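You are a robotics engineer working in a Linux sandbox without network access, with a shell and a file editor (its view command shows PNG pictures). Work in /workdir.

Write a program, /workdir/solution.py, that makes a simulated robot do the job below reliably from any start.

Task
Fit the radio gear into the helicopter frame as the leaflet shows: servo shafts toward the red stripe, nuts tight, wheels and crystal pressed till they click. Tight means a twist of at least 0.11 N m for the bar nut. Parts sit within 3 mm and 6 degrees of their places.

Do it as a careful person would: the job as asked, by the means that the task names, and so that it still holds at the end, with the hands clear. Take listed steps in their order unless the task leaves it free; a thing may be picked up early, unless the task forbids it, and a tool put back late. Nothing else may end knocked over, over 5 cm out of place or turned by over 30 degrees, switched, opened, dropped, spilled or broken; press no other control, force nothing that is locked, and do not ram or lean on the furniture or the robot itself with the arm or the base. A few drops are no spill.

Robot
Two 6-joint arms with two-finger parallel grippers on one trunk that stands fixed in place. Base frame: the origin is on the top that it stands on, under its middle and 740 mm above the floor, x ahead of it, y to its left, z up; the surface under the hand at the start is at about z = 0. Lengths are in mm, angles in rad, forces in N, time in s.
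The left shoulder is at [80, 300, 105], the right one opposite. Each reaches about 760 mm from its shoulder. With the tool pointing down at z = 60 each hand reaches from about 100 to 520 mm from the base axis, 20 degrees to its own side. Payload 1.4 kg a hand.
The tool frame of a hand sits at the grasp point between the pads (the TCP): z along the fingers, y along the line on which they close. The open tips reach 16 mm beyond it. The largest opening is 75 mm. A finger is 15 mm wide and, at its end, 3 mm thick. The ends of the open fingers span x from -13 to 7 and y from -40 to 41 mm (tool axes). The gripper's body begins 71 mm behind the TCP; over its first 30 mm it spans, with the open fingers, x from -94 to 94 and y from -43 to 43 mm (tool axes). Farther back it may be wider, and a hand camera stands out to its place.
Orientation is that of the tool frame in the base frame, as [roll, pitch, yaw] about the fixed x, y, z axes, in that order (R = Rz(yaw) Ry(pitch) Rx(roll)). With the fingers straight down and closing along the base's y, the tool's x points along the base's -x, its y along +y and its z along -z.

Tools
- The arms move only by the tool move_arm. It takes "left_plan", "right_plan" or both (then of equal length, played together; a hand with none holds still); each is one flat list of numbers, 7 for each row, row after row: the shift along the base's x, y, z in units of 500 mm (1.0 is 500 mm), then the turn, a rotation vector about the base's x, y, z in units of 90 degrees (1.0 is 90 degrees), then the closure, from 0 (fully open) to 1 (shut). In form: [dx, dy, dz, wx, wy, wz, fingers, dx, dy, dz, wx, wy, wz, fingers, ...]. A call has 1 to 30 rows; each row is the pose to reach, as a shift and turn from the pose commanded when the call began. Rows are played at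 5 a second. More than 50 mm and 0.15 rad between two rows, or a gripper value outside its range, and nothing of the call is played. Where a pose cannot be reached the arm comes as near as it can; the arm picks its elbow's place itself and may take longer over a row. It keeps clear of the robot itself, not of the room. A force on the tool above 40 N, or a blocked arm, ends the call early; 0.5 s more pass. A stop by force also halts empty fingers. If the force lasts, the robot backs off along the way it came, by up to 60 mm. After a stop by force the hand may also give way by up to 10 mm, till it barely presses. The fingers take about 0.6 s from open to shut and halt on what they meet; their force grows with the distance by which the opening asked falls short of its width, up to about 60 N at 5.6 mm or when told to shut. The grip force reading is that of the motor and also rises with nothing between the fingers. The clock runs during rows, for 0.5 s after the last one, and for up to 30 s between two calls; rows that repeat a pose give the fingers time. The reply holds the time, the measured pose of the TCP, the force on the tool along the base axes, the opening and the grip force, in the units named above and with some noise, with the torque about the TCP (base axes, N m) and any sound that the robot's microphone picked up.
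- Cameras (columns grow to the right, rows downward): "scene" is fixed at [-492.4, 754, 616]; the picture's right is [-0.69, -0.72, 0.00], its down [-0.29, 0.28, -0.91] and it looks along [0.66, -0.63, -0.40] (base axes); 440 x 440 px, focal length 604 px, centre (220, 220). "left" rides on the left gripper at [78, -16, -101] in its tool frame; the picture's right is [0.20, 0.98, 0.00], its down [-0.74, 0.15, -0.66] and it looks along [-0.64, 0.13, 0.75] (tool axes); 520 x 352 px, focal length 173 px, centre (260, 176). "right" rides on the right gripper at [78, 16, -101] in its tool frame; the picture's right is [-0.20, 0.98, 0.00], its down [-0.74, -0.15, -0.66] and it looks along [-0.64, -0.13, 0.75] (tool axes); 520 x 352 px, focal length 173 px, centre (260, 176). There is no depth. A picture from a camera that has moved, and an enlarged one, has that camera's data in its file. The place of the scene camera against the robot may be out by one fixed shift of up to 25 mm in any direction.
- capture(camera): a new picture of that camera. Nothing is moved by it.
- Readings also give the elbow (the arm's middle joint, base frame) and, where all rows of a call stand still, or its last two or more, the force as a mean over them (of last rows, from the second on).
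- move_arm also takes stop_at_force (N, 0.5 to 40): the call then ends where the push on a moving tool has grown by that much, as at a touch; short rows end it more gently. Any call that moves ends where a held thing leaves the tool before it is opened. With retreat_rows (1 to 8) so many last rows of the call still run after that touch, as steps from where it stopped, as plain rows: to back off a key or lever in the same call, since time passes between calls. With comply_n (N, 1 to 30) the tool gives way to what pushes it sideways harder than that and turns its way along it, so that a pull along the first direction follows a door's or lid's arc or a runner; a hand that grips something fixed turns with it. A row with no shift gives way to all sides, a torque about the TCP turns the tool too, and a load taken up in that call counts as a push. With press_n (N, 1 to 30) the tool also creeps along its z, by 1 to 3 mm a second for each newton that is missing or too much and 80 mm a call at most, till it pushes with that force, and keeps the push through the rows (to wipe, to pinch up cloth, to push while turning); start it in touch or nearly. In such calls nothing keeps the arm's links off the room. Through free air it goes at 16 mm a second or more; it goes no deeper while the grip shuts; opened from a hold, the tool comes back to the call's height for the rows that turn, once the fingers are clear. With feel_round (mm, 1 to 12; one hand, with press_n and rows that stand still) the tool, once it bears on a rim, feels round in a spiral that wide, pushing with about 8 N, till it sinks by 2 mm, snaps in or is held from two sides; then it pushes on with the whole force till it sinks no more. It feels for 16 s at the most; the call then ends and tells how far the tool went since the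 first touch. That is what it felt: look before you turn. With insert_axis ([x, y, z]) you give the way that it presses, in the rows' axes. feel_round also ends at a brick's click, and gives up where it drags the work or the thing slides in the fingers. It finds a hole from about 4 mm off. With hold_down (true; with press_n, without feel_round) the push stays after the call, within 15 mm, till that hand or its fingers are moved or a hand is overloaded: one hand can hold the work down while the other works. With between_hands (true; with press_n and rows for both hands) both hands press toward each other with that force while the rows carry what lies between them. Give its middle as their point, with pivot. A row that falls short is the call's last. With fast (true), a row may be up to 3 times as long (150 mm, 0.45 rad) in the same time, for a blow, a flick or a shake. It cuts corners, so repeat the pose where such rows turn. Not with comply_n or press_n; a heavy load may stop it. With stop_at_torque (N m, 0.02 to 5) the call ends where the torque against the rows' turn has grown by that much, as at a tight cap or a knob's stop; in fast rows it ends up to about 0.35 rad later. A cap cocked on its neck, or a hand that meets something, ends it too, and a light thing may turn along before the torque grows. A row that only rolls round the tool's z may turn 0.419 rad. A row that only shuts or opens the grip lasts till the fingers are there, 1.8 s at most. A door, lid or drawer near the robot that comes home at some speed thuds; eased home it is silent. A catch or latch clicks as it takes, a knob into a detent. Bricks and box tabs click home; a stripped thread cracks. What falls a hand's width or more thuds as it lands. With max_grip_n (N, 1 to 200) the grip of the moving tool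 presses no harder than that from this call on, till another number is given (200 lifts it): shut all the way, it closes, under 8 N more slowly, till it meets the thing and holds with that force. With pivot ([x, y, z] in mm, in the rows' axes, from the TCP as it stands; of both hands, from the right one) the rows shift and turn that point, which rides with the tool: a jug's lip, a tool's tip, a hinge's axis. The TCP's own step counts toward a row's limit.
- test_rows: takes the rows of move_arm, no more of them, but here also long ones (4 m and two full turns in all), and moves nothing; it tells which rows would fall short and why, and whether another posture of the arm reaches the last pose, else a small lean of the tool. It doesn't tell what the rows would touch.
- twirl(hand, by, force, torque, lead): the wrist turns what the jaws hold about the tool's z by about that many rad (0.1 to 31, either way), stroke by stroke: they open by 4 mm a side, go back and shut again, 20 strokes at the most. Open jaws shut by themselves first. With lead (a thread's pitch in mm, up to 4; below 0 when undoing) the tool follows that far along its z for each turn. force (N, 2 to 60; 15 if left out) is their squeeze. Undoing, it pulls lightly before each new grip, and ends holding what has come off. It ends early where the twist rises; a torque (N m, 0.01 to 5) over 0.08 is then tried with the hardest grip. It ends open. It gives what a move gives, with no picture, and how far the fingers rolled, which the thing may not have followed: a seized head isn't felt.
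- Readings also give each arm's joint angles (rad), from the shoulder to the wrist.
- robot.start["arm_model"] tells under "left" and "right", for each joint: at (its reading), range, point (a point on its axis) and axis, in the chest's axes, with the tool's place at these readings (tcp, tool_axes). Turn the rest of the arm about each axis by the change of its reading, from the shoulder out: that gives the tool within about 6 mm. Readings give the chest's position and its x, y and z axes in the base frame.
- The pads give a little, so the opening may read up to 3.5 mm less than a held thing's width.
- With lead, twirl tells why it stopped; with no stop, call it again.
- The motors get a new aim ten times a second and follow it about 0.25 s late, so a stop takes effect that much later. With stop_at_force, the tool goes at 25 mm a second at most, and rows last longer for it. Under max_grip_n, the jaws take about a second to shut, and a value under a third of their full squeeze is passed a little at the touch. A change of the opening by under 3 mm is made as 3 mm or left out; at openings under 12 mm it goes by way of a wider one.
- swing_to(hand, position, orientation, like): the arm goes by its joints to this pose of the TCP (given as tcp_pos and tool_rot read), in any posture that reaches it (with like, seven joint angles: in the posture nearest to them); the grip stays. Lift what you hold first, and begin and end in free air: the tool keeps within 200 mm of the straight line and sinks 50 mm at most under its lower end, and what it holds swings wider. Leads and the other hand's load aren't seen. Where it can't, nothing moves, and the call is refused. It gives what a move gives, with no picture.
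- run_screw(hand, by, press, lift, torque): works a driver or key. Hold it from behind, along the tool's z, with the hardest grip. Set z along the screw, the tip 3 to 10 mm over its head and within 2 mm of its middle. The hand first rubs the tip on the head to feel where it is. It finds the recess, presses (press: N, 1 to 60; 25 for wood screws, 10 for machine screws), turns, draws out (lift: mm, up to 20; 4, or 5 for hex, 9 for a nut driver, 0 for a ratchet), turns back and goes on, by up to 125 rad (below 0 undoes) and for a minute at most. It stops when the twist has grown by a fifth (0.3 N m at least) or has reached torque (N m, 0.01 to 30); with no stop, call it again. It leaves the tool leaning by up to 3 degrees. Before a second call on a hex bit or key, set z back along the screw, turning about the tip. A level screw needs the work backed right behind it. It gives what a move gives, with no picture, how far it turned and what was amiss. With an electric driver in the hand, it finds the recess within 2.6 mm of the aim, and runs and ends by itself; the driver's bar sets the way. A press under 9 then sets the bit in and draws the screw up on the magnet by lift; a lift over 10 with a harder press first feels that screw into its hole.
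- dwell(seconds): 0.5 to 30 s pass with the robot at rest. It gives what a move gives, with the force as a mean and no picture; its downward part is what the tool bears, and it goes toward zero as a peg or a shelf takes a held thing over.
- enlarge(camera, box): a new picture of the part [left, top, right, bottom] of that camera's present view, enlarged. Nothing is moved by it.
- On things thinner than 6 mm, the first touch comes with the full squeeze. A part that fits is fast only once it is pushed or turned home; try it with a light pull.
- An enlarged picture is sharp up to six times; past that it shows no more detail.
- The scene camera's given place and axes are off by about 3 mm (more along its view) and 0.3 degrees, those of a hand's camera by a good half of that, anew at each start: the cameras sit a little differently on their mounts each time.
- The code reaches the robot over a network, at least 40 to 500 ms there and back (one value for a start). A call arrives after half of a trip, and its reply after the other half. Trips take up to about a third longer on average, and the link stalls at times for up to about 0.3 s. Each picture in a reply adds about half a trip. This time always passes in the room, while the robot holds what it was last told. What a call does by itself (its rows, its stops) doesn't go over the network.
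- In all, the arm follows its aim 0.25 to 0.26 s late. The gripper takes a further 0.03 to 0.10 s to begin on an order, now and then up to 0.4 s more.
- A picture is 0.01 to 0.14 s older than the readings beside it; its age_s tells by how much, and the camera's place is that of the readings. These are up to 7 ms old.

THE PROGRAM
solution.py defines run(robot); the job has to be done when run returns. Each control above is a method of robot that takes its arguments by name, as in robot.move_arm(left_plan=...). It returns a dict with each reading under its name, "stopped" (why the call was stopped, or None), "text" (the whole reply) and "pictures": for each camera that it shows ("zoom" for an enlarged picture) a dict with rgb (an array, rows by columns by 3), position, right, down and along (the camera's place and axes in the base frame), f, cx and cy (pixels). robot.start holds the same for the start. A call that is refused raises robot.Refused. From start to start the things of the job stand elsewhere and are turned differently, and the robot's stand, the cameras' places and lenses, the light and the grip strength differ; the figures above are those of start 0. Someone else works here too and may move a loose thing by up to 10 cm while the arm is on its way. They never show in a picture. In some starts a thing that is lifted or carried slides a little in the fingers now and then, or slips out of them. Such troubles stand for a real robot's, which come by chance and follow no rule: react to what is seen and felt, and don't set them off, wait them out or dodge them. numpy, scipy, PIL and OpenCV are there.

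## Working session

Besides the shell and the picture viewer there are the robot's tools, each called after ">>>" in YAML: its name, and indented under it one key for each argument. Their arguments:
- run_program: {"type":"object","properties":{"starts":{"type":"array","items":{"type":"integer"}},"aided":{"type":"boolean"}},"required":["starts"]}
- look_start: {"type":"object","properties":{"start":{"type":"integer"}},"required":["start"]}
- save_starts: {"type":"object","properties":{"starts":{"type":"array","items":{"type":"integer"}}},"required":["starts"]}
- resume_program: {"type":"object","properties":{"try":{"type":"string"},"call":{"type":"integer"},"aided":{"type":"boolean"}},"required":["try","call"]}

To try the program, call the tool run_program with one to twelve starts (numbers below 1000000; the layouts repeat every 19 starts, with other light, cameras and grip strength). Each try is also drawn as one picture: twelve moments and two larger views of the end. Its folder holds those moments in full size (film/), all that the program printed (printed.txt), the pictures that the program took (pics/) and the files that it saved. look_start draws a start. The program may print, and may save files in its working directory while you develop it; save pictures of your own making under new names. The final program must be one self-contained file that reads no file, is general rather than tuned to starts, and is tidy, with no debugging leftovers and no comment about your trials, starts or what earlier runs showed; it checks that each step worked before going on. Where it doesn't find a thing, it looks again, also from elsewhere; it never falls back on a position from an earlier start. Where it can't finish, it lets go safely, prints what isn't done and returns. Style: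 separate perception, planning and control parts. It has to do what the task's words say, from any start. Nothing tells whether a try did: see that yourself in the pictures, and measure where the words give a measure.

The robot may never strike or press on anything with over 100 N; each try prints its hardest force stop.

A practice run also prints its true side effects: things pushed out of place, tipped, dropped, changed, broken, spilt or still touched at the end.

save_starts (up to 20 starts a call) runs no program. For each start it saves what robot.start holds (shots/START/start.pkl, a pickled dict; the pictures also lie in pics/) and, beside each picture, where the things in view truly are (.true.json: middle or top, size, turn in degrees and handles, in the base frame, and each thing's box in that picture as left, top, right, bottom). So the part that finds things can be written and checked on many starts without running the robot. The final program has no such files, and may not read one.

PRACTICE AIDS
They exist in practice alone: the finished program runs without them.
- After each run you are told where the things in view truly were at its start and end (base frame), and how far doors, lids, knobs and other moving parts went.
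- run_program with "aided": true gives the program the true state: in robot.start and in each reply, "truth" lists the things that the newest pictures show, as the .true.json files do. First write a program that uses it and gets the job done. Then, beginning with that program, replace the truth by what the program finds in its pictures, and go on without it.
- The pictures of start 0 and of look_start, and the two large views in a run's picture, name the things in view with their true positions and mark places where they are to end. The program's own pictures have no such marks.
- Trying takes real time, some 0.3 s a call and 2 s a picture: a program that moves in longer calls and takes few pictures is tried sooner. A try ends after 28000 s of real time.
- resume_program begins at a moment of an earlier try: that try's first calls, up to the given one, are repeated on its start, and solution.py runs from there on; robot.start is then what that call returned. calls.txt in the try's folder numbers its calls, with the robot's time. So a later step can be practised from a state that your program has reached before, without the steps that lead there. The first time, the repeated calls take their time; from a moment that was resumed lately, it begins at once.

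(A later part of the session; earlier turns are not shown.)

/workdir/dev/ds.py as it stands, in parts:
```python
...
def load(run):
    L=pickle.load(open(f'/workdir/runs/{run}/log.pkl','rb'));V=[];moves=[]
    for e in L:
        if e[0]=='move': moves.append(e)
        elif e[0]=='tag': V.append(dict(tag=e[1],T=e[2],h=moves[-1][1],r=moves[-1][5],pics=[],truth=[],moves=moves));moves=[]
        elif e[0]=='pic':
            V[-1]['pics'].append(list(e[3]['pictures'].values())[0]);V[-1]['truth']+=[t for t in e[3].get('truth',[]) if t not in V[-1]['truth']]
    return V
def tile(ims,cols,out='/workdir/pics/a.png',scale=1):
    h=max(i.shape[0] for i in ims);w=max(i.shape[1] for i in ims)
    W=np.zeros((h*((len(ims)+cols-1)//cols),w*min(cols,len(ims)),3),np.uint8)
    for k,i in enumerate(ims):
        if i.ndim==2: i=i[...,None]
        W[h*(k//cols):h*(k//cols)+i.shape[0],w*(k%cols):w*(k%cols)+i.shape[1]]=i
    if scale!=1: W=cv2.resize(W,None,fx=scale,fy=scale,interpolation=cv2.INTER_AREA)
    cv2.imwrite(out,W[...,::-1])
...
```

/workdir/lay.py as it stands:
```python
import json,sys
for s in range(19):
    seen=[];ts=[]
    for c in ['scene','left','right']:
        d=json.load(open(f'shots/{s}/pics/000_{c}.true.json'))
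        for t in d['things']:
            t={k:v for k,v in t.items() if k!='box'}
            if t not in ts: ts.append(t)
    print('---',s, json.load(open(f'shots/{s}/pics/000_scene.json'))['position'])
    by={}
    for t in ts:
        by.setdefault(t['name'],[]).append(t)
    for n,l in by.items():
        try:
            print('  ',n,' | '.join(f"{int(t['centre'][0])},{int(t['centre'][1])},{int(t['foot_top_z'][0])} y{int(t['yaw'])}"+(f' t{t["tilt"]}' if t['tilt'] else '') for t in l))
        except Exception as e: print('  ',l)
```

```bash
cd /workdir && cat src/d_fit.py src/e_calibration.py
```

```text
# ======================================================================================
# Perception: pictures and colours
# ======================================================================================

GAMMA = 2.2
BLOOM = 0.17  # pixels by which a bright area spreads into a dark one
COLOUR_LOW = np.array([-2.8, -1.4, -1.2], np.float32)
COLOUR_STEP = np.array([0.1, 0.02, 0.025], np.float32)
COLOUR_BINS = (38, 160, 120)


@lru_cache
def colour_table():
    """For each material and colour bin, how well (0 to 1) the colour suits the material."""
    axes = [low + step * np.arange(n) for low, step, n in zip(COLOUR_LOW, COLOUR_STEP, COLOUR_BINS)]
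    density = np.zeros((len(COLOURS),) + COLOUR_BINS, np.float32)
    for row, blobs in zip(density, COLOURS.values()):
        for mean, spread in blobs:
            a, b, c = [(((axis - m) / s) ** 2).astype(np.float32) for axis, m, s in zip(axes, mean, spread)]
            row += (1 + (a[:, None, None] + b[:, None] + c) / 8) ** -5.5 / np.prod(spread) ** 0.5
    density = density.reshape(len(COLOURS), -1)
    return (density / (0.7 * density + 0.3 * density.sum(0) + 0.03)).astype(np.float16)


class View:
    """A picture with the place of its camera and the bodies that may hide things in it."""

    def __init__(self, picture, camera, mat_colour):
        self.rgb = np.ascontiguousarray(picture["rgb"], np.uint8)
        self.f = picture["f"]
        self.centre = np.array([picture["cx"], picture["cy"]]) - 0.5
        self.size = np.array(self.rgb.shape[1::-1])
        self.camera = camera
        self.mat_colour = mat_colour
        self.blockers = []

    @property
    def eye(self):
        return self.camera[:3, 3]

    def project(self, points):
        """Pixels and depths of points."""
        local = (points - self.eye) @ self.camera[:3, :3]
        depth = np.maximum(local[..., 2], 1e-3)
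        return local[..., :2] / depth[..., None] * self.f + self.centre, depth

    def shows(self, pixels, margin=0):
        return ((pixels >= margin) & (pixels <= self.size - 1 - margin)).all(-1)

    def rays(self, pixels):
        flat = (np.asarray(pixels, float) - self.centre) / self.f
        return flat @ self.camera[:3, :2].T + self.camera[:3, 2]

    def on_level(self, pixels, height):
        rays = self.rays(pixels)
        return self.eye + rays * (height - self.eye[2]) / np.minimum(rays[..., 2:], -1e-6)

    def sample(self, pixels, blur=0):
        """The light (0 to 1) at an (n, m, 2) array of pixels, from the picture smoothed blur times."""
        return cv2.remap(self.pyramid[blur], (pixels / 2 ** max(blur - 1, 0)).astype(np.float32), None,
                         cv2.INTER_LINEAR, borderMode=cv2.BORDER_REPLICATE) / np.float32(65535)

    @cached_property
    def pyramid(self):
        light = ((np.arange(256) / 255) ** GAMMA * 65535).astype(np.uint16)[self.rgb]
        levels = [cv2.GaussianBlur(light, (0, 0), 0.7), cv2.GaussianBlur(light, (0, 0), 1.3)]
        for _ in range(2):
            levels.append(cv2.pyrDown(levels[-1]))
        return levels

    def bins(self, features):
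        index = np.rint((features - self.mat_colour - COLOUR_LOW) / COLOUR_STEP).astype(np.int32)
        return np.ravel_multi_index(np.moveaxis(index, -1, 0), COLOUR_BINS, mode="clip").astype(np.int32)

    @cached_property
    def binned(self):
        return self.bins(colour_features(cv2.GaussianBlur(self.rgb, (0, 0), 0.7)))

    def suits(self, *materials):
        """A picture of how well each pixel suits one of the materials."""
        return np.max([colour_table()[MATERIAL[m]][self.binned].astype(np.float32) for m in materials], 0)


def colour_features(rgb):
    logs = np.log(np.asarray(rgb, np.float32) + 12)
    return logs @ np.array([[0.3, 1, 0], [0.5, -1, 1], [0.2, 0, -1]], np.float32)


def cast(bodies, eye, targets, skip=None):
    """Cast rays from the eye through the targets.

    Gives where each first meets a body (1 at its target), the material there (-1 for none)
    and the body's index.  skip names, for each ray, a solid of the first body to pass through.
    """
    rays = targets - eye
    nearest, material, which = np.zeros(len(rays)), np.full(len(rays), -1), np.full(len(rays), -1)
    if not len(rays):
        return nearest, material, which
    axis = unit(unit(rays).mean(0))
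    spread = np.arccos(np.clip((unit(rays) @ axis).min(), -1, 1))
    for index, body in enumerate(bodies):
        shape, axes = body.shape, body.pose[:3, :3]
        origin = (eye - body.pose[:3, 3]) @ axes
        offsets = shape.centres - origin
        away = np.sqrt((offsets ** 2).sum(1))
        off_axis = np.arccos(np.clip(offsets @ (axis @ axes) / away, -1, 1))
        near = (away < shape.radii) | (off_axis < spread + np.arcsin(np.minimum(shape.radii / away, 1)))
        if not near.any():
            continue
        local = (rays @ axes).T.astype(np.float32)
        for k in np.flatnonzero(near):
            planes = shape.solids[k].planes
            outside = planes[:, :3] @ origin + planes[:, 3] + 1e-7
            if outside.max() < 0:
                continue
            closeness = (planes[:, :3] / -outside[:, None]).astype(np.float32) @ local
            entry = closeness[outside > 0].min(0)
            hit = (entry > closeness[outside < 0].max(0)) & (entry > nearest)
            if index == 0 and skip is not None:
                hit &= skip != k
            nearest[hit], material[hit], which[hit] = entry[hit], shape.materials[k], index
    return 1 / np.maximum(nearest, 1e-6), material, which


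# ======================================================================================
# Perception: fitting a shape to pictures
# ======================================================================================

@dataclass
class Outline:
    """The edges of a shape that a view shows, in the shape's own axes."""
    points: np.ndarray
    tangents: np.ndarray
    outward: np.ndarray
    inner: np.ndarray
    outer: np.ndarray
    index: np.ndarray


def outline(body, view, others):
    """Sample the visible edges of a body, with the materials to be expected on either side."""
    shape, edges = body.shape, body.shape.edges
    point, tangent, first, second = (edges[:, k:k + 3] for k in (0, 3, 6, 9))
    radius, owner = edges[:, 12:13], edges[:, 13].astype(int)
    sight = unit(carry(inverse(body.pose), view.eye) - point)
    facing = np.stack([(first * sight).sum(1), (second * sight).sum(1)])
    flank, printed = ~first.any(1), shape.printed[owner]
    across = unit(np.cross(tangent, sight))
    crease = (facing.min(0) > 0.12) & ~printed
    leading = np.where((facing[0] > facing[1])[:, None] | printed[:, None], second, first)
    across *= np.where(flank, 1, np.sign((across * leading).sum(1)))[:, None]
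    bulge = np.where(crease[:, None], unit(first + second), across)
    seen = point + radius * (bulge - first - second)
    sharp = np.where(flank[:, None], seen, point)
    keep = np.where(printed, facing[0] > 0.15, flank | (facing.max(0) > 0.12))
    keep &= np.abs((tangent * sight).sum(1)) < 0.95
    keep &= view.shows(view.project(carry(body.pose, seen))[0], 3)
    keep = np.flatnonzero(keep)
    targets = carry(body.pose, sharp[keep] + 0.15 * across[keep])
    reach, behind, _ = cast([body, *others, *view.blockers], view.eye, targets, owner[keep])
    gap = (reach - 1) * norm(targets - view.eye)
    inner = shape.materials[owner[keep]]
    fold = crease[keep] & (gap > 0.6)
    outer = np.where(fold, inner, behind)
    shown = (gap > -0.6) & (fold | (outer != inner)) & ~(fold & (inner == MATERIAL["black"]))
    keep = keep[shown]
    return Outline(seen[keep], tangent[keep], across[keep], inner[shown], outer[shown], keep)


def measure_edges(edges, frame, view, slack):
    """Search across each edge for the colour step that belongs to it, within slack (mm).

    Gives the offsets in pixels, their weights, the strength (0 to 1) of the step found at
    the edge itself, and each offset's derivative by a shift of the edge.
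    """
    points = carry(frame, edges.points)
    pixels, depth = view.project(points)
    along = unit(view.project(points + edges.tangents @ frame[:3, :3].T)[0] - pixels)
    outward = view.project(points + edges.outward @ frame[:3, :3].T)[0] - pixels
    normal = along[:, ::-1] * [1, -1]
    normal *= np.sign((normal * outward).sum(1))[:, None]
    sigma = max(slack * view.f / np.median(depth), 1.2)
    level = int(np.clip(np.round(np.log2(sigma / 2.5)), 0, 3))
    stride = 2.0 ** level
    half = int(np.ceil(2.2 * sigma / stride)) + 3
    offsets = np.arange(-half, half + 1) * stride
    light = view.sample(pixels[:, None] + offsets[:, None] * normal[:, None], level)
    colours = 255 * light ** np.float32(1 / GAMMA)
    features = colour_features(colours)
    change = (colours[:, 3:-1] - colours[:, 1:-3]) / (colours[:, 4:] + colours[:, :-4] + 30)
    change = change @ np.array([[0.6, 2.5, 0], [1, -2.5, 2.5], [0.4, 0, -2.5]], np.float32)
    step = np.sqrt((change ** 2).sum(-1))
    bins, table = view.bins(features), colour_table()
    inner = table[edges.inner[:, None], bins].astype(np.float32)
    outer = np.where(edges.outer[:, None] < 0, 1 - inner, table[edges.outer[:, None], bins])
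    agree = np.where((edges.inner == edges.outer)[:, None], inner[:, :-4] * inner[:, 4:] - 0.7,
                     0.65 * (inner[:, :-4] - inner[:, 4:]) + 0.35 * (outer[:, 4:] - outer[:, :-4]))
    strength = step ** 2 / (step ** 2 + 0.1 ** 2) * np.clip(0.45 + 0.75 * agree, 0.03, 1)
    sharp = np.sqrt(((light[:, 3:-1] - light[:, 1:-3]) ** 2).sum(-1))
    left, middle, right = sharp[:, :-2], sharp[:, 1:-1], sharp[:, 2:]
    peak = (middle >= left) & (middle > right)
    place = offsets[3:-3] + stride * 0.5 * (right - left) / np.maximum(2 * middle - left - right, 1e-7) * peak
    place += BLOOM * np.tanh(features[:, 5:-1, 0] - features[:, 1:-5, 0])
    strength = strength[:, 1:-1] * peak
    near = np.exp(-0.5 * (place / sigma) ** 2)
    vote = strength ** 2 * near
    total = vote.sum(1) + 1e-9
    found = (vote * place).sum(1) / total
    doubt = (vote * (place - found[:, None]) ** 2).sum(1) / total
    weight = total / (total + 0.06) / (doubt + (0.45 * sigma) ** 2)
    flat = (pixels - view.centre) / view.f
    slope = np.c_[normal, -(normal * flat).sum(1)] @ view.camera[:3, :3].T * (view.f / depth)[:, None]
    return found, weight, (strength * near).max(1), slope


@dataclass
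class Fit:
    """A fitted pose, the share of its edges that the pictures confirm, and its certainty."""
    pose: np.ndarray
    support: float
    count: int
    information: np.ndarray


def stiffness(shift, twist, axes=np.eye(3)):
    """The weight of a prior with these spreads along and about the given axes."""
    weights = 1 / np.concatenate([np.broadcast_to(shift, 3), np.broadcast_to(twist, 3)]) ** 2
    both = np.kron(np.eye(2), axes[:3, :3])
    return both @ np.diag(weights) @ both.T


def fit_edges(shape, start, views, others, prior, slack=2.0, anchor=None, pivot=None):
    """Refine a pose until the shape's edges lie on those in the views.

    The prior holds the pivot (a point of the shape) near where it is in the anchor pose.
    """
    pivot = pose(shape.middle if pivot is None else pivot)
    anchor = (start if anchor is None else anchor) @ pivot
    at, back = start @ pivot, inverse(pivot)
    slacks = [s for s in slack * 0.7 ** np.arange(12) if s > 0.25] + [0.2] * 3
    traced_at = None
    for slack in slacks:
        frame = at @ back
        if traced_at is None or (np.abs(step_between(traced_at, at)) > [1.5] * 3 + [0.06] * 3).any():
            outlines, traced_at = [outline(Body(shape, frame), v, others) for v in views], at
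        information, pull, strengths = np.zeros((6, 6)), np.zeros(6), []
        for edges, view in zip(outlines, views):
            if len(edges.points) > 3:
                found, weight, strength, slope = measure_edges(edges, frame, view, slack)
                rows = np.c_[slope, np.cross(carry(frame, edges.points) - at[:3, 3], slope)]
                weight *= min(0.5, 60 / len(weight))
                information += rows.T @ (rows * weight[:, None])
                pull += rows.T @ (found * weight)
                strengths.append(np.minimum(strength / np.where(edges.inner == edges.outer, 0.3, 0.55), 1))
        if not strengths:
            return Fit(frame, 0.0, 0, information)
        at = nudged(at, np.linalg.solve(information + prior, pull + prior @ step_between(at, anchor)))
    strengths = np.concatenate(strengths)
    return Fit(at @ back, float(strengths.mean()), len(strengths), information)


# ======================================================================================
# Perception: where a hand truly is
# ======================================================================================

JOINT_STIFFNESS = np.array([80, 80, 80, 10, 10, 10.])
PLAY_TORQUE = 0.3


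class Calibration:
    """Learns from pictures how an arm's readings relate to its true posture in the world.

    Each joint has an offset, play and flex, the camera sits a little off its mount, and the
    arm stands somewhere beside the helicopter frame, which serves as the gauge.
    """
    MEAN = np.r_[np.zeros(6), np.full(6, -0.0027), -0.0007 * np.array([0, 1, 1, 3, 3, 3]), np.zeros(6)]
    SPREAD = np.r_[[0.001, 0.008, 0.008, 0.06, 0.06, 0.06], np.full(6, 0.0008),
                   0.0003 * np.array([1, 1, 1, 5, 5, 5]), [1.5] * 3, [0.003] * 3]
    BASE_SPREAD = np.array([100, 100, 5, 0.003, 0.003, 1])
    JOINT_NOISE = np.array([4, 4, 4, 8, 8, 8]) * 1e-4

    def __init__(self, hand, nominal_mount):
        self.hand, self.nominal_mount = hand, nominal_mount
        self.errors = self.MEAN.copy()
        self.base = np.eye(4)
        self.finger_fits, self.sightings = [], []

    @property
    def mount(self):
        return nudged(self.nominal_mount, self.errors[18:])

    def terms(self, joints, lag):
        """What multiplies each joint's offset, play and flex, given how far it trails its aim."""
        torque = JOINT_STIFFNESS * lag - weight_torque(self.hand, joints)
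        return np.array([np.ones(6), np.tanh(torque / PLAY_TORQUE), torque])

    def correction(self, terms):
        """True joint angles less read ones."""
        return (terms * self.errors[:18].reshape(3, 6)).sum(-2)

    def tool(self, joints):
        """The tool's pose in the world for true joint angles."""
        return self.base @ tool_pose(self.hand, joints)

    def joints(self, tool):
        """The true joint angles for a pose of the tool in the world."""
        return joints_for(self.hand, inverse(self.base) @ tool)

    def jacobian(self, joints, point):
        return np.kron(np.eye(2), self.base[:3, :3]) @ jacobian(self.hand, joints, carry(inverse(self.base), point))

    def add_fingers(self, mount, information):
        """Take in the camera's pose on the hand, as a picture of the fingers gives it."""
        blur = np.linalg.inv(information + 1e-6 * np.eye(6)) + np.linalg.inv(stiffness(0.3, 0.001))
        self.finger_fits.append((step_between(self.nominal_mount, mount), np.linalg.inv(blur)))
        self.solve()

    def add_frame(self, joints, lag, camera, fit):
        """Take in a fit of the frame to views that had this camera pose and these readings."""
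        seen = fit.pose @ pose(FRAME.middle)
        arm = self.jacobian(joints, seen[:3, 3]) * self.JOINT_NOISE
        blur = 4 * np.linalg.inv(fit.information + 1e-6 * np.eye(6)) + np.linalg.inv(stiffness(0.15, 0.002))
        self.sightings.append((joints, self.terms(joints, lag), inverse(camera) @ seen, np.linalg.inv(blur + arm @ arm.T)))
        self.solve()

    def solve(self):
        foot = pose(shoulder(self.hand))
        for _ in range(4):
            weight = np.diag(np.r_[self.SPREAD, self.BASE_SPREAD] ** -2.0)
            pull = weight @ np.r_[self.MEAN - self.errors, (foot - self.base @ foot)[2, 3] * Z,
                                  np.cross(self.base[:3, 2], Z)]
            for offset, certainty in self.finger_fits:
                weight[18:24, 18:24] += certainty
                pull[18:24] += certainty @ (offset - self.errors[18:])
            if self.sightings:
                rows, miss, weights = self.mismatch()
                weight += np.einsum("nij,nkj->ik", rows @ weights, rows)
                pull += np.einsum("nij,nj->i", rows @ weights, miss)
            step = np.linalg.solve(weight, pull)
            self.errors += step[:24]
            self.base = nudged(self.base @ foot, step[24:]) @ inverse(foot)

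    def mismatch(self):
        """For each sighting: how the unknowns move it, how far it is off, and its robust weight."""
        joints, terms, seen, weights = map(np.array, zip(*self.sightings))
        tool, points, axes = chain(self.hand, joints + self.correction(terms))
        tool, points, axes = self.base @ tool, carry(self.base, points), axes @ self.base[:3, :3].T
        camera = tool @ self.mount
        seen = camera @ seen

        def turning(about, through):
            return np.concatenate([np.cross(about, seen[:, None, :3, 3] - through), about], -1)

        def free(directions, through):
            return np.concatenate([np.concatenate([directions, 0 * directions], -1), turning(directions, through)], 1)

        rows = np.concatenate([(turning(axes, points)[:, None] * terms[..., None]).reshape(-1, 18, 6),
                               free(np.swapaxes(tool[:, :3, :3], 1, 2), camera[:, None, :3, 3]),
                               free(np.tile(np.eye(3), (len(seen), 1, 1)), points[:, :1])], 1)
        miss = step_between(seen, pose(FRAME.middle))
        misfit = np.einsum("ni,nij,nj->n", miss, weights, miss)
        return rows, miss, weights / (1 + misfit / 30)[:, None, None] ** 0.7
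```

```bash
cd /workdir && cat dev/eng.py dev/ds.py dev/x0.py dev/look0.py dev/i1.py; python3 lay.py | head -80
```

```text
import glob
for f in sorted(glob.glob('/workdir/src/*.py')): exec(compile(open(f).read(),f,'exec'))
from ds import load,tile,plot
import pickle,time,sys
np.set_printoptions(precision=2,suppress=True,linewidth=180)
def draw(view,bodies,others=(),im=None,col=(0,255,0),k=1):
    im=cv2.resize(view.rgb,None,fx=k,fy=k,interpolation=cv2.INTER_CUBIC) if im is None else im
    for b in bodies:
        e=outline(b,view,[o for o in list(others)+list(bodies) if o is not b]);u=view.project(carry(b.pose,e.points))[0]
        for p,a,c in zip(u,e.inner,e.outer): cv2.circle(im,np.rint(((p+.5)*k-.5)*16).astype(int),14,col if a!=c else (255,0,255),-1,cv2.LINE_AA,4)
    return im
def cam_pose(c): return pose(c['position'],Rotation.from_matrix(np.c_[c['right'],c['down'],c['along']]).as_matrix())
def read_tool(r,h): return pose(r[h+'_tcp_pos'],Rotation.from_euler('xyz',r[h+'_tool_rot']).as_matrix())
import pickle,numpy as np,cv2,glob
def load(run):
    L=pickle.load(open(f'/workdir/runs/{run}/log.pkl','rb'));V=[];moves=[]
    for e in L:
        if e[0]=='move': moves.append(e)
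        elif e[0]=='tag': V.append(dict(tag=e[1],T=e[2],h=moves[-1][1],r=moves[-1][5],pics=[],truth=[],moves=moves));moves=[]
        elif e[0]=='pic':
            V[-1]['pics'].append(list(e[3]['pictures'].values())[0]);V[-1]['truth']+=[t for t in e[3].get('truth',[]) if t not in V[-1]['truth']]
    return V
def tile(ims,cols,out='/workdir/pics/a.png',scale=1):
    h=max(i.shape[0] for i in ims);w=max(i.shape[1] for i in ims)
    W=np.zeros((h*((len(ims)+cols-1)//cols),w*min(cols,len(ims)),3),np.uint8)
    for k,i in enumerate(ims):
        if i.ndim==2: i=i[...,None]
        W[h*(k//cols):h*(k//cols)+i.shape[0],w*(k%cols):w*(k%cols)+i.shape[1]]=i
    if scale!=1: W=cv2.resize(W,None,fx=scale,fy=scale,interpolation=cv2.INTER_AREA)
    cv2.imwrite(out,W[...,::-1])
def plot(series,w=500,h=260,title=''):
    im=np.full((h,w,3),255,np.uint8);S=[np.asarray(s,float) for s in series];S=[np.c_[np.arange(len(s)),s] if s.ndim==1 else s for s in S]
    A=np.vstack(S);lo,hi=A.min(0),A.max(0);hi=hi+1e-9
    f=lambda P:np.c_[35+(P[:,0]-lo[0])/(hi[0]-lo[0])*(w-45),h-15-(P[:,1]-lo[1])/(hi[1]-lo[1])*(h-30)].round().astype(np.int32)
    st=10**np.floor(np.log10((hi[1]-lo[1])/2))
    if (hi[1]-lo[1])/st>10: st*=2
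    for y in np.arange(np.ceil(lo[1]/st),hi[1]/st)*st:
        p=f(np.array([[lo[0],y],[hi[0],y]]));cv2.line(im,p[0],p[1],(220,220,220));cv2.putText(im,'%g'%y,(0,p[0,1]+4),0,.35,(0,0,0))
    for s,c in zip(S,[(255,0,0),(0,140,0),(0,0,255),(200,120,0),(160,0,160),(0,150,150)]*9):
        cv2.polylines(im,[f(s)],False,c,1,cv2.LINE_AA)
        for p in f(s): cv2.circle(im,p,1,c,-1)
    cv2.putText(im,title+' x %.4g..%.4g'%(lo[0],hi[0]),(40,11),0,.4,(0,0,0));return im
import numpy as np, time, pickle, os
from scipy.spatial.transform import Rotation as Rot
DOWN=np.diag([-1.,1,-1])
def Rz(a): return Rot.from_rotvec([0,0,np.radians(a)]).as_matrix()
def Ry(a): return Rot.from_rotvec([0,np.radians(a),0]).as_matrix()
def Rx(a): return Rot.from_rotvec([np.radians(a),0,0]).as_matrix()
LOG=[]
class Arm:
    def __init__(s,robot,h):
        s.r=robot;s.h=h;s.upd(robot.start);s.cp=s.p.copy();s.cR=s.R.copy();s.g=0.
    def upd(s,r):
        s.last=r
        s.p=np.array(r[s.h+'_tcp_pos']);s.R=Rot.from_euler('xyz',r[s.h+'_tool_rot']).as_matrix()
        s.q=np.array(r[s.h+'_joint angles']);s.F=np.array(r[s.h+'_wrist_force'])
    def move(s,p=None,R=None,g=None,step=40,astep=.14,hold=0,**kw):
        p=s.cp if p is None else np.array(p,float);R=s.cR if R is None else R;g=s.g if g is None else g
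        d=p-s.cp;w=Rot.from_matrix(R@s.cR.T).as_rotvec()
        n=max(1,int(np.ceil(max(np.linalg.norm(d)/step,np.linalg.norm(w)/astep))))
        rows=[]
        for i in list(range(1,n+1))+[n]*hold: rows+=list(d*i/n/500)+list(w*i/n/(np.pi/2))+[g]
        t=time.time()
        r=s.r.move_arm(**{s.h+'_plan':[float(x) for x in rows]},**kw)
        s.dt=time.time()-t
        s.cp=p;s.cR=R;s.g=g;s.upd(r)
        LOG.append(('move',s.h,p,R,g,r))
        return r
    def show(s,tag=''):
        print(tag,s.h,'t',s.last['time_s'],'real %.2f'%s.dt,'cmd',np.round(s.cp,1),'err',np.round(s.p-s.cp,1),'rot',np.round(np.degrees(Rot.from_matrix(s.R@s.cR.T).as_rotvec()),2),'F',s.F,'w',s.last[s.h+'_width'],s.last['stopped'],list(s.last['pictures']))
    def cap(s,cam=None,box=None):
        t=time.time()
        cam=cam or s.h
        r=s.r.capture(camera=cam) if box is None else s.r.enlarge(camera=cam,box=box)
        s.dt=time.time()-t
        LOG.append(('pic',cam,box,r,s.last))
        return r
def save():
    pickle.dump(LOG,open('log.pkl','wb'))
def jmove(A,q1,g=None,hold=1):
    h=A.h;q0=ik(h,A.cp,A.cR);g=A.g if g is None else g
    N=1
    while True:
        path=[fk(h,q0+(q1-q0)*i/N) for i in range(N+1)]
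        if all(np.linalg.norm(a[0]-b[0])<45 and Rot.from_matrix(a[1]@b[1].T).magnitude()<.14 for a,b in zip(path,path[1:])): break
        N+=1
    path=path[1:]+path[-1:]*hold
    while path:
        part,path=path[:20],path[20:];rows=[]
        for pp,RR in part: rows+=list((pp-A.cp)/500)+list(Rot.from_matrix(RR@A.cR.T).as_rotvec()/(np.pi/2))+[g]
        r=A.r.move_arm(**{h+'_plan':[float(x) for x in rows]})
        A.cp,A.cR=part[-1];A.g=g;A.upd(r);LOG.append(('move',h,A.cp,A.cR,g,r))
        if r['stopped']: print(r['stopped']);break
def play(A,Q,g=None,**kw):
    rows=[];g=A.g if g is None else g
    for q in Q:
        pp,RR=fk(A.h,q);rows+=list((pp-A.cp)/500)+list(Rot.from_matrix(RR@A.cR.T).as_rotvec()/(np.pi/2))+[g]
    r=A.r.move_arm(**{A.h+'_plan':[float(x) for x in rows]},**kw);A.cp,A.cR=pp,RR;A.upd(r);return r
def mount(h):
    s=1 if h=='right' else -1
    return Rot.from_matrix(np.c_[[-.203*s,.979,0],[-.738,-.153*s,-.657],[-.643,-.133*s,.754]]).as_matrix(),np.array([77.6,16.1*s,-101.2])
HULL=np.array([[7,40,16],[7,-40,16],[-97,63,-53],[-97,-63,-53],[100,30,-95],[100,-30,-95],[7,63,-55],[7,-63,-55]])
def lowest(h,q):
    p,R=fk(h,q);P=HULL@R.T+p;return P[:,2].min(),P[:,0].max()
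def plan_look(h,q0,T,D,xmax,zmin,pref=None,els=(90,75,60,45)):
    mR,mp=mount(h);best=[]
    for u,v in ((260,90),(260,50),(200,90),(320,90)):
        d=np.array([(u-260)/173,(v-176)/173,1]);d/=np.linalg.norm(d)
        B=Rot.align_vectors([[0,0,1]],[d])[0].as_matrix()
        for el in els:
            for az in ([0] if el==90 else range(0,360,30)):
                for ro in range(0,360,20):
                    V=Rz(az)@Ry(90+el)@Rz(ro);R=V@B@mR.T;p=T-V[:,2]*D-R@mp
                    q=ik(h,p,R)
                    if q is None or (q<LO+.1).any() or (q>HI-.1).any(): continue
                    best.append(((90-el)/15+np.abs(q-q0).max()*.5+(abs(u-260)+abs(v-90))/100+(pref(q) if pref else 0),len(best),q))
    for c,_,q in sorted(best):
        L=np.array([lowest(h,q0+(q-q0)*t) for t in np.linspace(.1,1,10)])
        if L[:,0].min()>zmin and L[:,1].max()<xmax: return q
from eng import *
mc=colour_features([140,150,160]);FP={1:(380,68),17:(380,168),11:(430,118),16:(430,168),10:(430,268),13:(430,268)}
out={};ims=[];R=[];E=[]
for s in (1,2,5,7,9,10,11,12,13,15,16,17):
    V=load('007_start%d'%s);cals={};sup=[]
    for v in V:
        h=v['h'];m=v['moves'][-1]
        if h not in cals: cals[h]=Calibration(h,inverse(read_tool(v['r'],h))@cam_pose(v['pics'][0]));cals[h].base=pose([-x for x in FP.get(s,(430,68))]+[0])
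        cal=cals[h];q=joints_for(h,cam_pose(v['pics'][1])@inverse(cal.nominal_mount));lag=joints_for(h,pose(m[2],m[3]))-q;v['q'],v['lag']=q,lag
        hs=hand_shape(round(v['r'][h+'_width']))
        if len(v['pics'])>3:
            w=View(v['pics'][3],cal.mount,mc);f=fit_edges(hs,np.eye(4),[w],[],stiffness(1.5,.003),1.5,pivot=w.eye)
            if f.support>.6: cal.add_fingers(inverse(f.pose)@w.camera,f.information)
        tool=cal.tool(q+cal.correction(cal.terms(q,lag)));cam=tool@cal.mount
        ws=[View(p,cam,mc) for p in v['pics'][1:]]
        for w in ws: w.blockers=[Body(hs,tool)]
        n=len(cal.sightings)
        G=[(a,b) for a in(-6,-3,0,3,6) for b in(-5,-2.5,0,2.5,5)] if n==0 else [(0,0),(1.5,0),(-1.5,0),(0,1.5),(0,-1.5),(3,0),(-3,0),(0,3),(0,-3)]
        fs=[]
        for a,b in G:
            F=cam@pose((0,0,0),turn(np.array([a,b,0])*DEG))@inverse(cam)
            fs.append(fit_edges(FRAME,F,ws,[Body(GROUND,shifted(F,-8*Z))],stiffness(8,.03),5 if n<3 else 2.5))
            if fs[-1].support>.8: break
        f=max(fs,key=lambda f:f.support*f.count**.2);sup.append(round(f.support,2))
        if f.support>.7 and f.count>150: cal.add_frame(q,lag,cam,f)
    for h,cal in cals.items():
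        if not cal.sightings: print(s,h,sup);continue
        e=cal.errors;m=cal.mismatch()[1];R.append(np.sqrt((m**2).mean(0))*[1,1,1,1e3,1e3,1e3]);ft=pose(shoulder(h));b=step_between(ft,pose([*FP.get(s,(430,68)),0])@cal.base@ft)*[1,1,1,57,57,57];E.append(np.r_[(e-cal.MEAN)/cal.SPREAD,b])
        print(s,h[0],len(m),e[1:6]*57.3,b,R[-1])
    out[s]=({h:vars(c) for h,c in cals.items()},[(v['q']+cals[v['h']].correction(cals[v['h']].terms(v['q'],v['lag']))) for v in V])
print(np.median(R,0));print(np.mean(E,0).reshape(5,6));print(np.std(E,0).reshape(5,6))
pickle.dump(out,open('cal7.pkl','wb'))
--- 0 [-492.4, 754.0, 616.0]
   servo 410,-132,12 y-90 | 437,-197,12 y-63 | 309,-137,12 y-57 | 320,-192,12 y-90
   clamp bar 255,63,12 y-90 | 163,70,12 y92
   flight battery 235,282,12 y-23
   silver gyro 410,278,12 y-90
   red receiver 301,262,12 y167
   bar nut 255,-57,12 y-90 | 201,-104,12 y119
   servo wheel 250,-112,12 y-90 | 250,-167,12 y-90 | 148,-126,0 y153 | 105,-38,0 y30
   receiver crystal 376,237,12 y-108 t90
--- 1 [-245.6, 607.9, 396.9]
   servo 430,-131,12 y-7 | 380,-187,12 y165 | 300,-130,12 y26 | 320,-192,12 y-90
   clamp bar 255,63,12 y-90 | 164,120,12 y-127
   flight battery 144,-2,-1 y-101 t17
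   silver gyro 410,278,12 y-90
   red receiver 313,280,12 y145
   bar nut 267,-68,12 y65 | 143,-95,-3 y82 t90
   servo wheel 257,-215,12 y-112 | 250,-167,12 y-90 | -17,-108,0 y-33 | 179,-201,12 y38
   receiver crystal 283,26,12 y-135 t90
--- 2 [10.3, 1119.7, 372.9]
   servo 477,-147,12 y86 | 301,-55,12 y167 | 370,-132,12 y-90 | 292,-250,0 y121 t90
   clamp bar 305,63,12 y-90 | 177,118,-2 y-101 t90
   flight battery 226,319,12 y30
   silver gyro 473,266,12 y-155
   red receiver 339,212,12 y2
   bar nut 344,-38,12 y-101 | 277,166,12 y-70
   servo wheel 300,-167,12 y-90
   receiver crystal 334,134,12 y35 t90
   [{'name': 'orange t-shirt', 'centre': [307.0, -376.0, 37.0], 'corners': [[200.0, -360.0, 2.0], [322.0, -469.0, 14.0], [411.0, -380.0, 12.0], [329.0, -271.0, 12.0]], 'top_z': 108.0, 'own_corners': [[327.0, -431.0, 3.0], [290.0, -377.0, 1.0], [324.0, -284.0, 1.0], [357.0, -355.0, 1.0]], 'lies_open': 0.17, 'neck': [324.0, -337.0, 53.0]}]
   red tape gun 324,459,0 y2
   helicopter frame 430,68,12 y-90
--- 3 [-482.3, -811.6, 406.7]
   servo 457,-145,12 y93 | 505,-211,12 y28 | 370,-132,12 y-90 | 383,-182,12 y57
   clamp bar 305,63,12 y-90 | 245,109,12 y91
   flight battery 237,332,12 y169
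   silver gyro 460,278,12 y-90
   red receiver 377,256,12 y-102
   bar nut 345,163,12 y0 | 109,-165,0 y-73
   servo wheel 286,-211,12 y119 | 159,-78,0 y12 | 135,46,0 y159
   receiver crystal 333,279,12 y70 t90
   [{'name': 'orange t-shirt', 'centre': [307.0, -376.0, 37.0], 'corners': [[200.0, -360.0, 2.0], [322.0, -469.0, 14.0], [411.0, -380.0, 12.0], [283.0, -266.0, 3.0]], 'top_z': 108.0, 'own_corners': [[327.0, -431.0, 3.0], [290.0, -377.0, 1.0], [325.0, -284.0, 1.0], [357.0, -355.0, 1.0]], 'lies_open': 0.17, 'neck': [324.0, -337.0, 53.0]}]
--- 4 [-254.2, 577.4, 397.5]
   servo 457,-110,12 y89 | 466,-162,12 y138 | 370,-132,12 y-90 | 370,-192,12 y-90
   clamp bar 320,95,12 y-94 | 164,111,0 y14 t6
   flight battery 221,332,12 y52
   silver gyro 460,278,12 y-90
   red receiver 337,253,12 y85
   bar nut 307,-34,12 y-93 | 200,-139,0 y-165
   servo wheel 300,-112,12 y-90 | 311,-199,12 y-155 | 213,52,12 y89 | 214,-39,12 y16
   receiver crystal 345,215,12 y-90 t90
--- 5 [-85.8, -96.2, 1242.9]
   servo 460,-132,12 y-90 | 507,-193,12 y80 | 370,-132,12 y-90 | 320,-254,0 y-152 t90
   clamp bar 321,50,12 y104 | 250,63,12 y-90
   flight battery 227,282,12 y117
   silver gyro 471,269,12 y-128
   red receiver 329,244,12 y28
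   bar nut 339,-85,12 y25 | 142,-12,0 y-150
   servo wheel 300,-112,12 y-90 | 412,-229,-4 y96 t33 | 168,-222,0 y-147 | 159,-104,0 y-117
   receiver crystal 344,170,12 y115 t90
--- 6 [33.7, 1077.0, 433.6]
   servo 475,-148,12 y-118 | 460,-192,12 y-90 | 385,-134,12 y-36 | 322,-170,12 y-1
   clamp bar 305,63,12 y-90 | 187,177,0 y-137 t8
   flight battery 225,-7,12 y-98
   silver gyro 460,278,12 y-90
   red receiver 398,270,12 y115
   bar nut 308,177,12 y-180
   servo wheel 300,-112,12 y-90 | 315,-228,-5 y19 t35 | 160,48,0 y148
   receiver crystal 317,285,12 y169 t90
   [{'name': 'orange t-shirt', 'centre': [307.0, -376.0, 37.0], 'corners': [[200.0, -360.0, 2.0], [322.0, -469.0, 14.0], [411.0, -380.0, 12.0], [283.0, -266.0, 3.0]], 'top_z': 108.0, 'own_corners': [[327.0, -431.0, 3.0], [290.0, -377.0, 1.0], [325.0, -284.0, 1.0], [357.0, -355.0, 1.0]], 'lies_open': 0.17, 'neck': [324.0, -337.0, 53.0]}]
   red tape gun 324,459,0 y2
--- 7 [-205.1, 573.5, 474.8]
   servo 414,-148,12 y77 | 460,-192,12 y-90 | 342,-137,12 y10 | 370,-192,12 y-90
   clamp bar 341,63,12 y-94 | 199,257,-1 y83 t28
   flight battery 280,244,12 y-91
   silver gyro 460,278,12 y-90
   red receiver 375,268,12 y-90
   bar nut 305,-57,12 y-90 | 216,19,12 y25
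   servo wheel 312,-209,12 y37 | 297,-95,12 y-111 | 204,-90,-2 y89 t65 | 121,-72,0 y-3
   receiver crystal 340,210,12 y98 t90
--- 8 [36.4, -693.4, 390.4]
   servo 460,-132,12 y-90 | 460,-192,12 y-90 | 370,-132,12 y-90 | 299,-219,12 y121Exception ignored on flushing sys.stdout:
BrokenPipeError: [Errno 32] Broken pipe
```

View /workdir/start0/pics/000_scene.png

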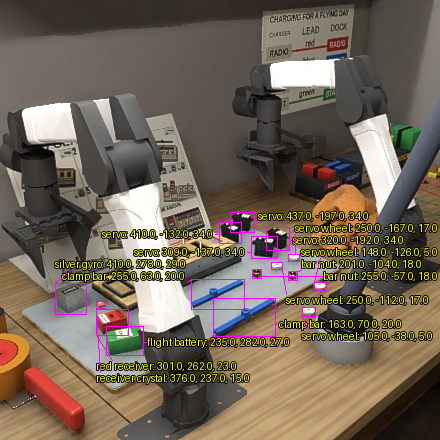

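```bash
cd /workdir/dev && cat > t.py <<'E'
from eng import *
V=load('007_start5')
print([(v['tag'],v['h'],len(v['pics'])) for v in V])
tile([v['pics'][0]['rgb'] for v in V[:12]],3)
E
python3 t.py
```

```text
[('first', 'right', 4), ('cal', 'right', 4), ('cal', 'right', 4), ('cal', 'right', 4), ('survey', 'right', 3), ('survey', 'right', 3), ('survey', 'right', 4), ('survey', 'right', 4), ('first', 'left', 4), ('cal', 'left', 4), ('cal', 'left', 4), ('cal', 'left', 4), ('survey', 'left', 3), ('survey', 'left', 4)]
```

View /workdir/pics/a.png

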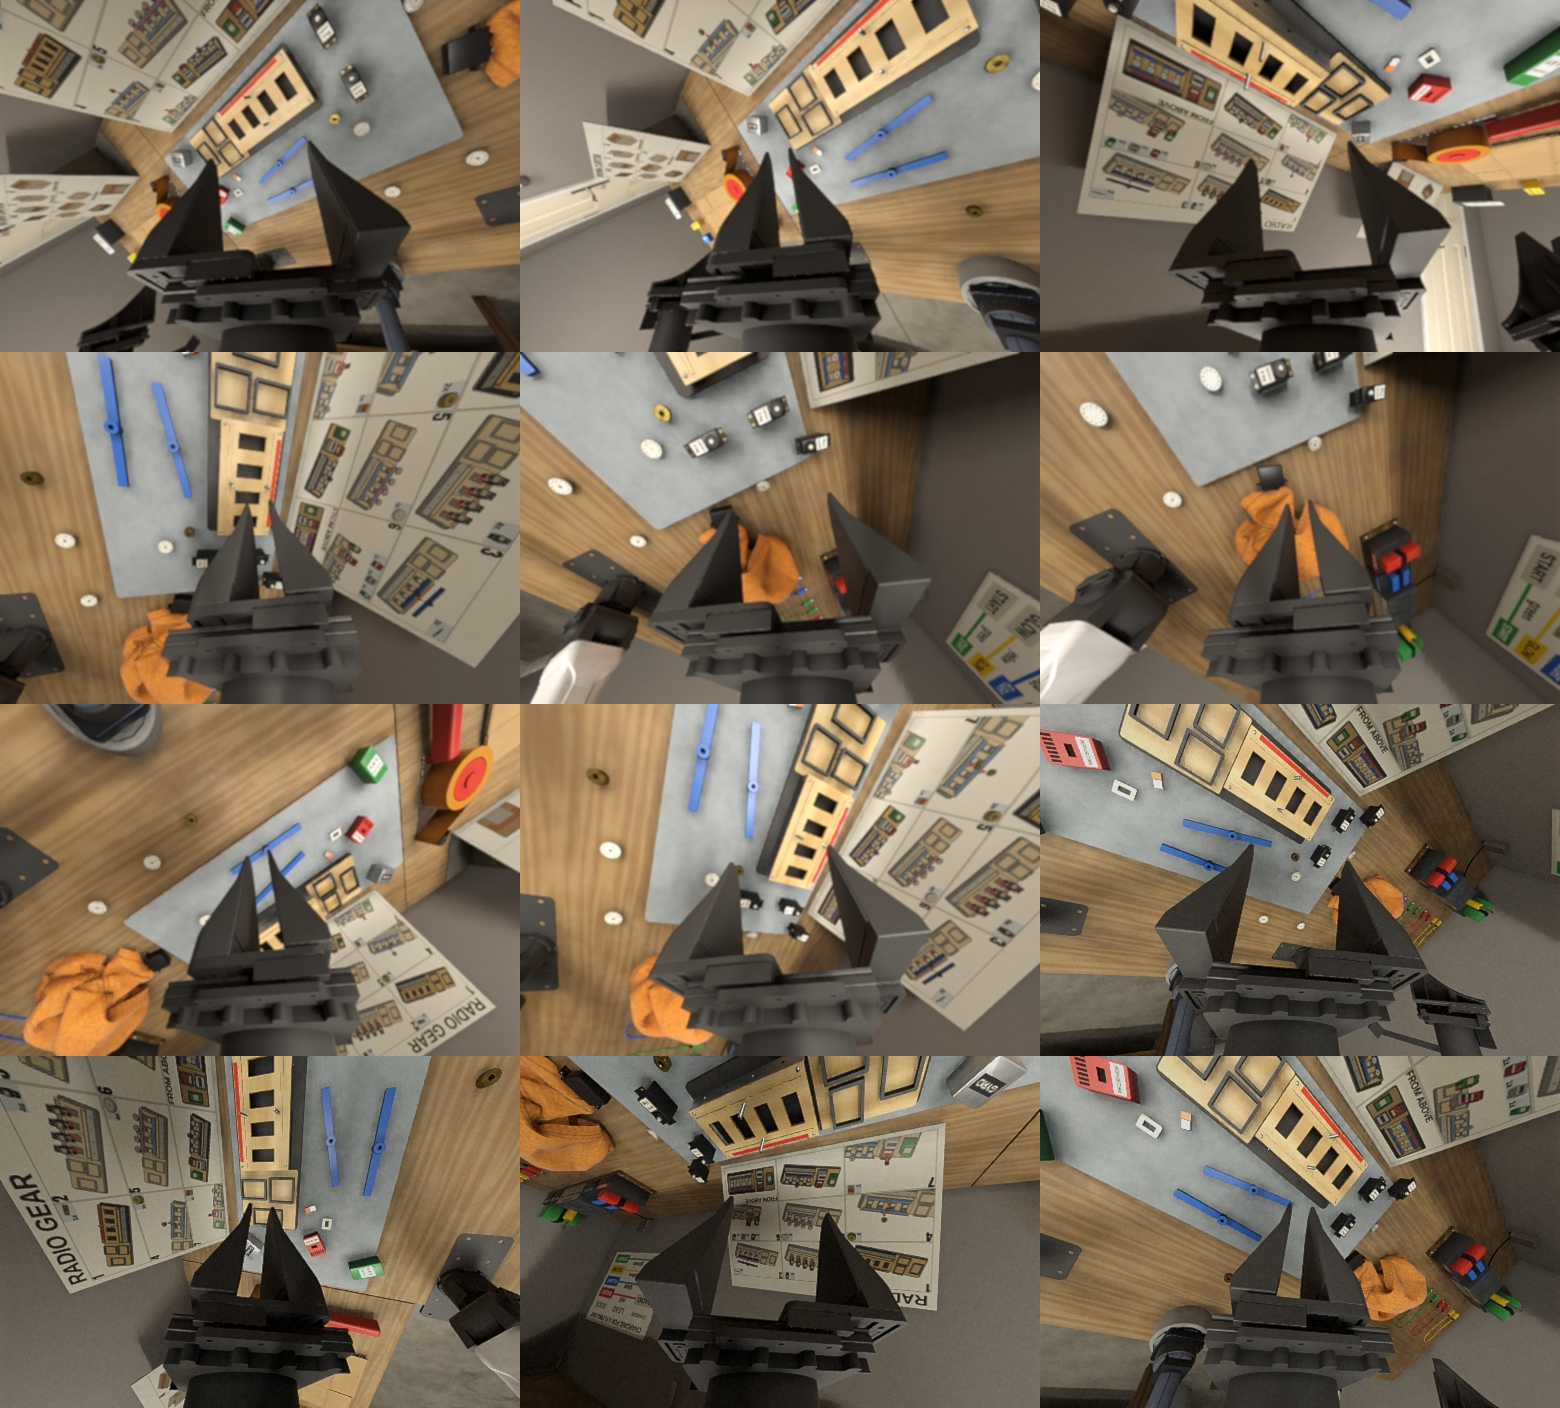

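```bash
cd /workdir/dev && cat > t.py <<'E'
from eng import *
V=load('008_start18')
print([(v['tag'],v['h'][0],len(v['pics'])) for v in V])
tile([v['pics'][-1]['rgb'] for v in V],6,scale=.55)
E
python3 t.py; cat g1.py; sed -n 1,3p ../runs/007_start5/printed.txt
```

```text
[('close', 'r', 3), ('close', 'r', 3), ('close', 'r', 3), ('close', 'r', 3), ('close', 'r', 3), ('close', 'r', 3), ('close', 'r', 3), ('close', 'r', 3), ('close', 'r', 3), ('close', 'r', 3), ('close', 'r', 3), ('close', 'r', 3), ('close', 'r', 3), ('close', 'r', 3), ('close', 'l', 3), ('close', 'l', 3), ('close', 'l', 3), ('close', 'l', 3), ('close', 'l', 3), ('close', 'l', 3), ('close', 'l', 3), ('close', 'l', 3), ('close', 'l', 3), ('close', 'l', 3), ('close', 'l', 3), ('close', 'l', 3), ('close', 'l', 3), ('close', 'l', 3), ('close', 'l', 3), ('close', 'l', 3), ('close', 'l', 3), ('close', 'l', 3)]
from eng import *
exec(open('dims.py').read())
V=load('008_start18')
OFF={'right':np.radians([1.3,.5,-.08,-3.,1.04,-.3]),'left':np.radians([1.47,.1,0,-.3,1.18,-.08])}
M={h:np.mean([inverse(read_tool(v['r'],h))@cam_pose(v['pics'][0]) for v in V if v['h']==h],0) for h in HANDS}
for h in HANDS: print(h,M[h][:3,3],turn_of(M[h]).round(5).tolist());M[h]=pose(M[h][:3,3],turn(turn_of(M[h])))
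S=build(P0);mc=colour_features([140,150,160])
ground=Body(Shape([block((-219,79),(-290,290),(0,12),'mat'),block(2000,2000,(-10,0),'wood')]),pose([430,68,0]))
F=Body(S['frame'],pose([430,68,0]));ims=[];out=[]
for v in V:
    h=v['h'];v['views']=[View(c,tool_pose(h,joints_for(h,cam_pose(c)@inverse(M[h]))+OFF[h])@M[h],mc) for c in v['pics']]
    t=time.time();f=fit_edges(F.shape,F.pose,v['views'],[ground],stiffness(3,.01),3)
    print(v['T'],f.count,round(f.support,2),step_between(F.pose,f.pose)*[1,1,1,57,57,57],round(time.time()-t,2)) if v['T'][0]==430 else 0
    if v['T'][0]==430: ims.append(draw(v['views'][2],[Body(F.shape,f.pose)],[ground],k=1.5))
pickle.dump([dict(T=v['T'],h=v['h'],pics=v['pics'],cams=[w.camera for w in v['views']],truth=v['truth']) for v in V],open('close.pkl','wb'))
tile([ims[k] for k in (0,3,6,7)],2)
none right survey [120, -182, 10]
none left survey [120, 248, 10]
```

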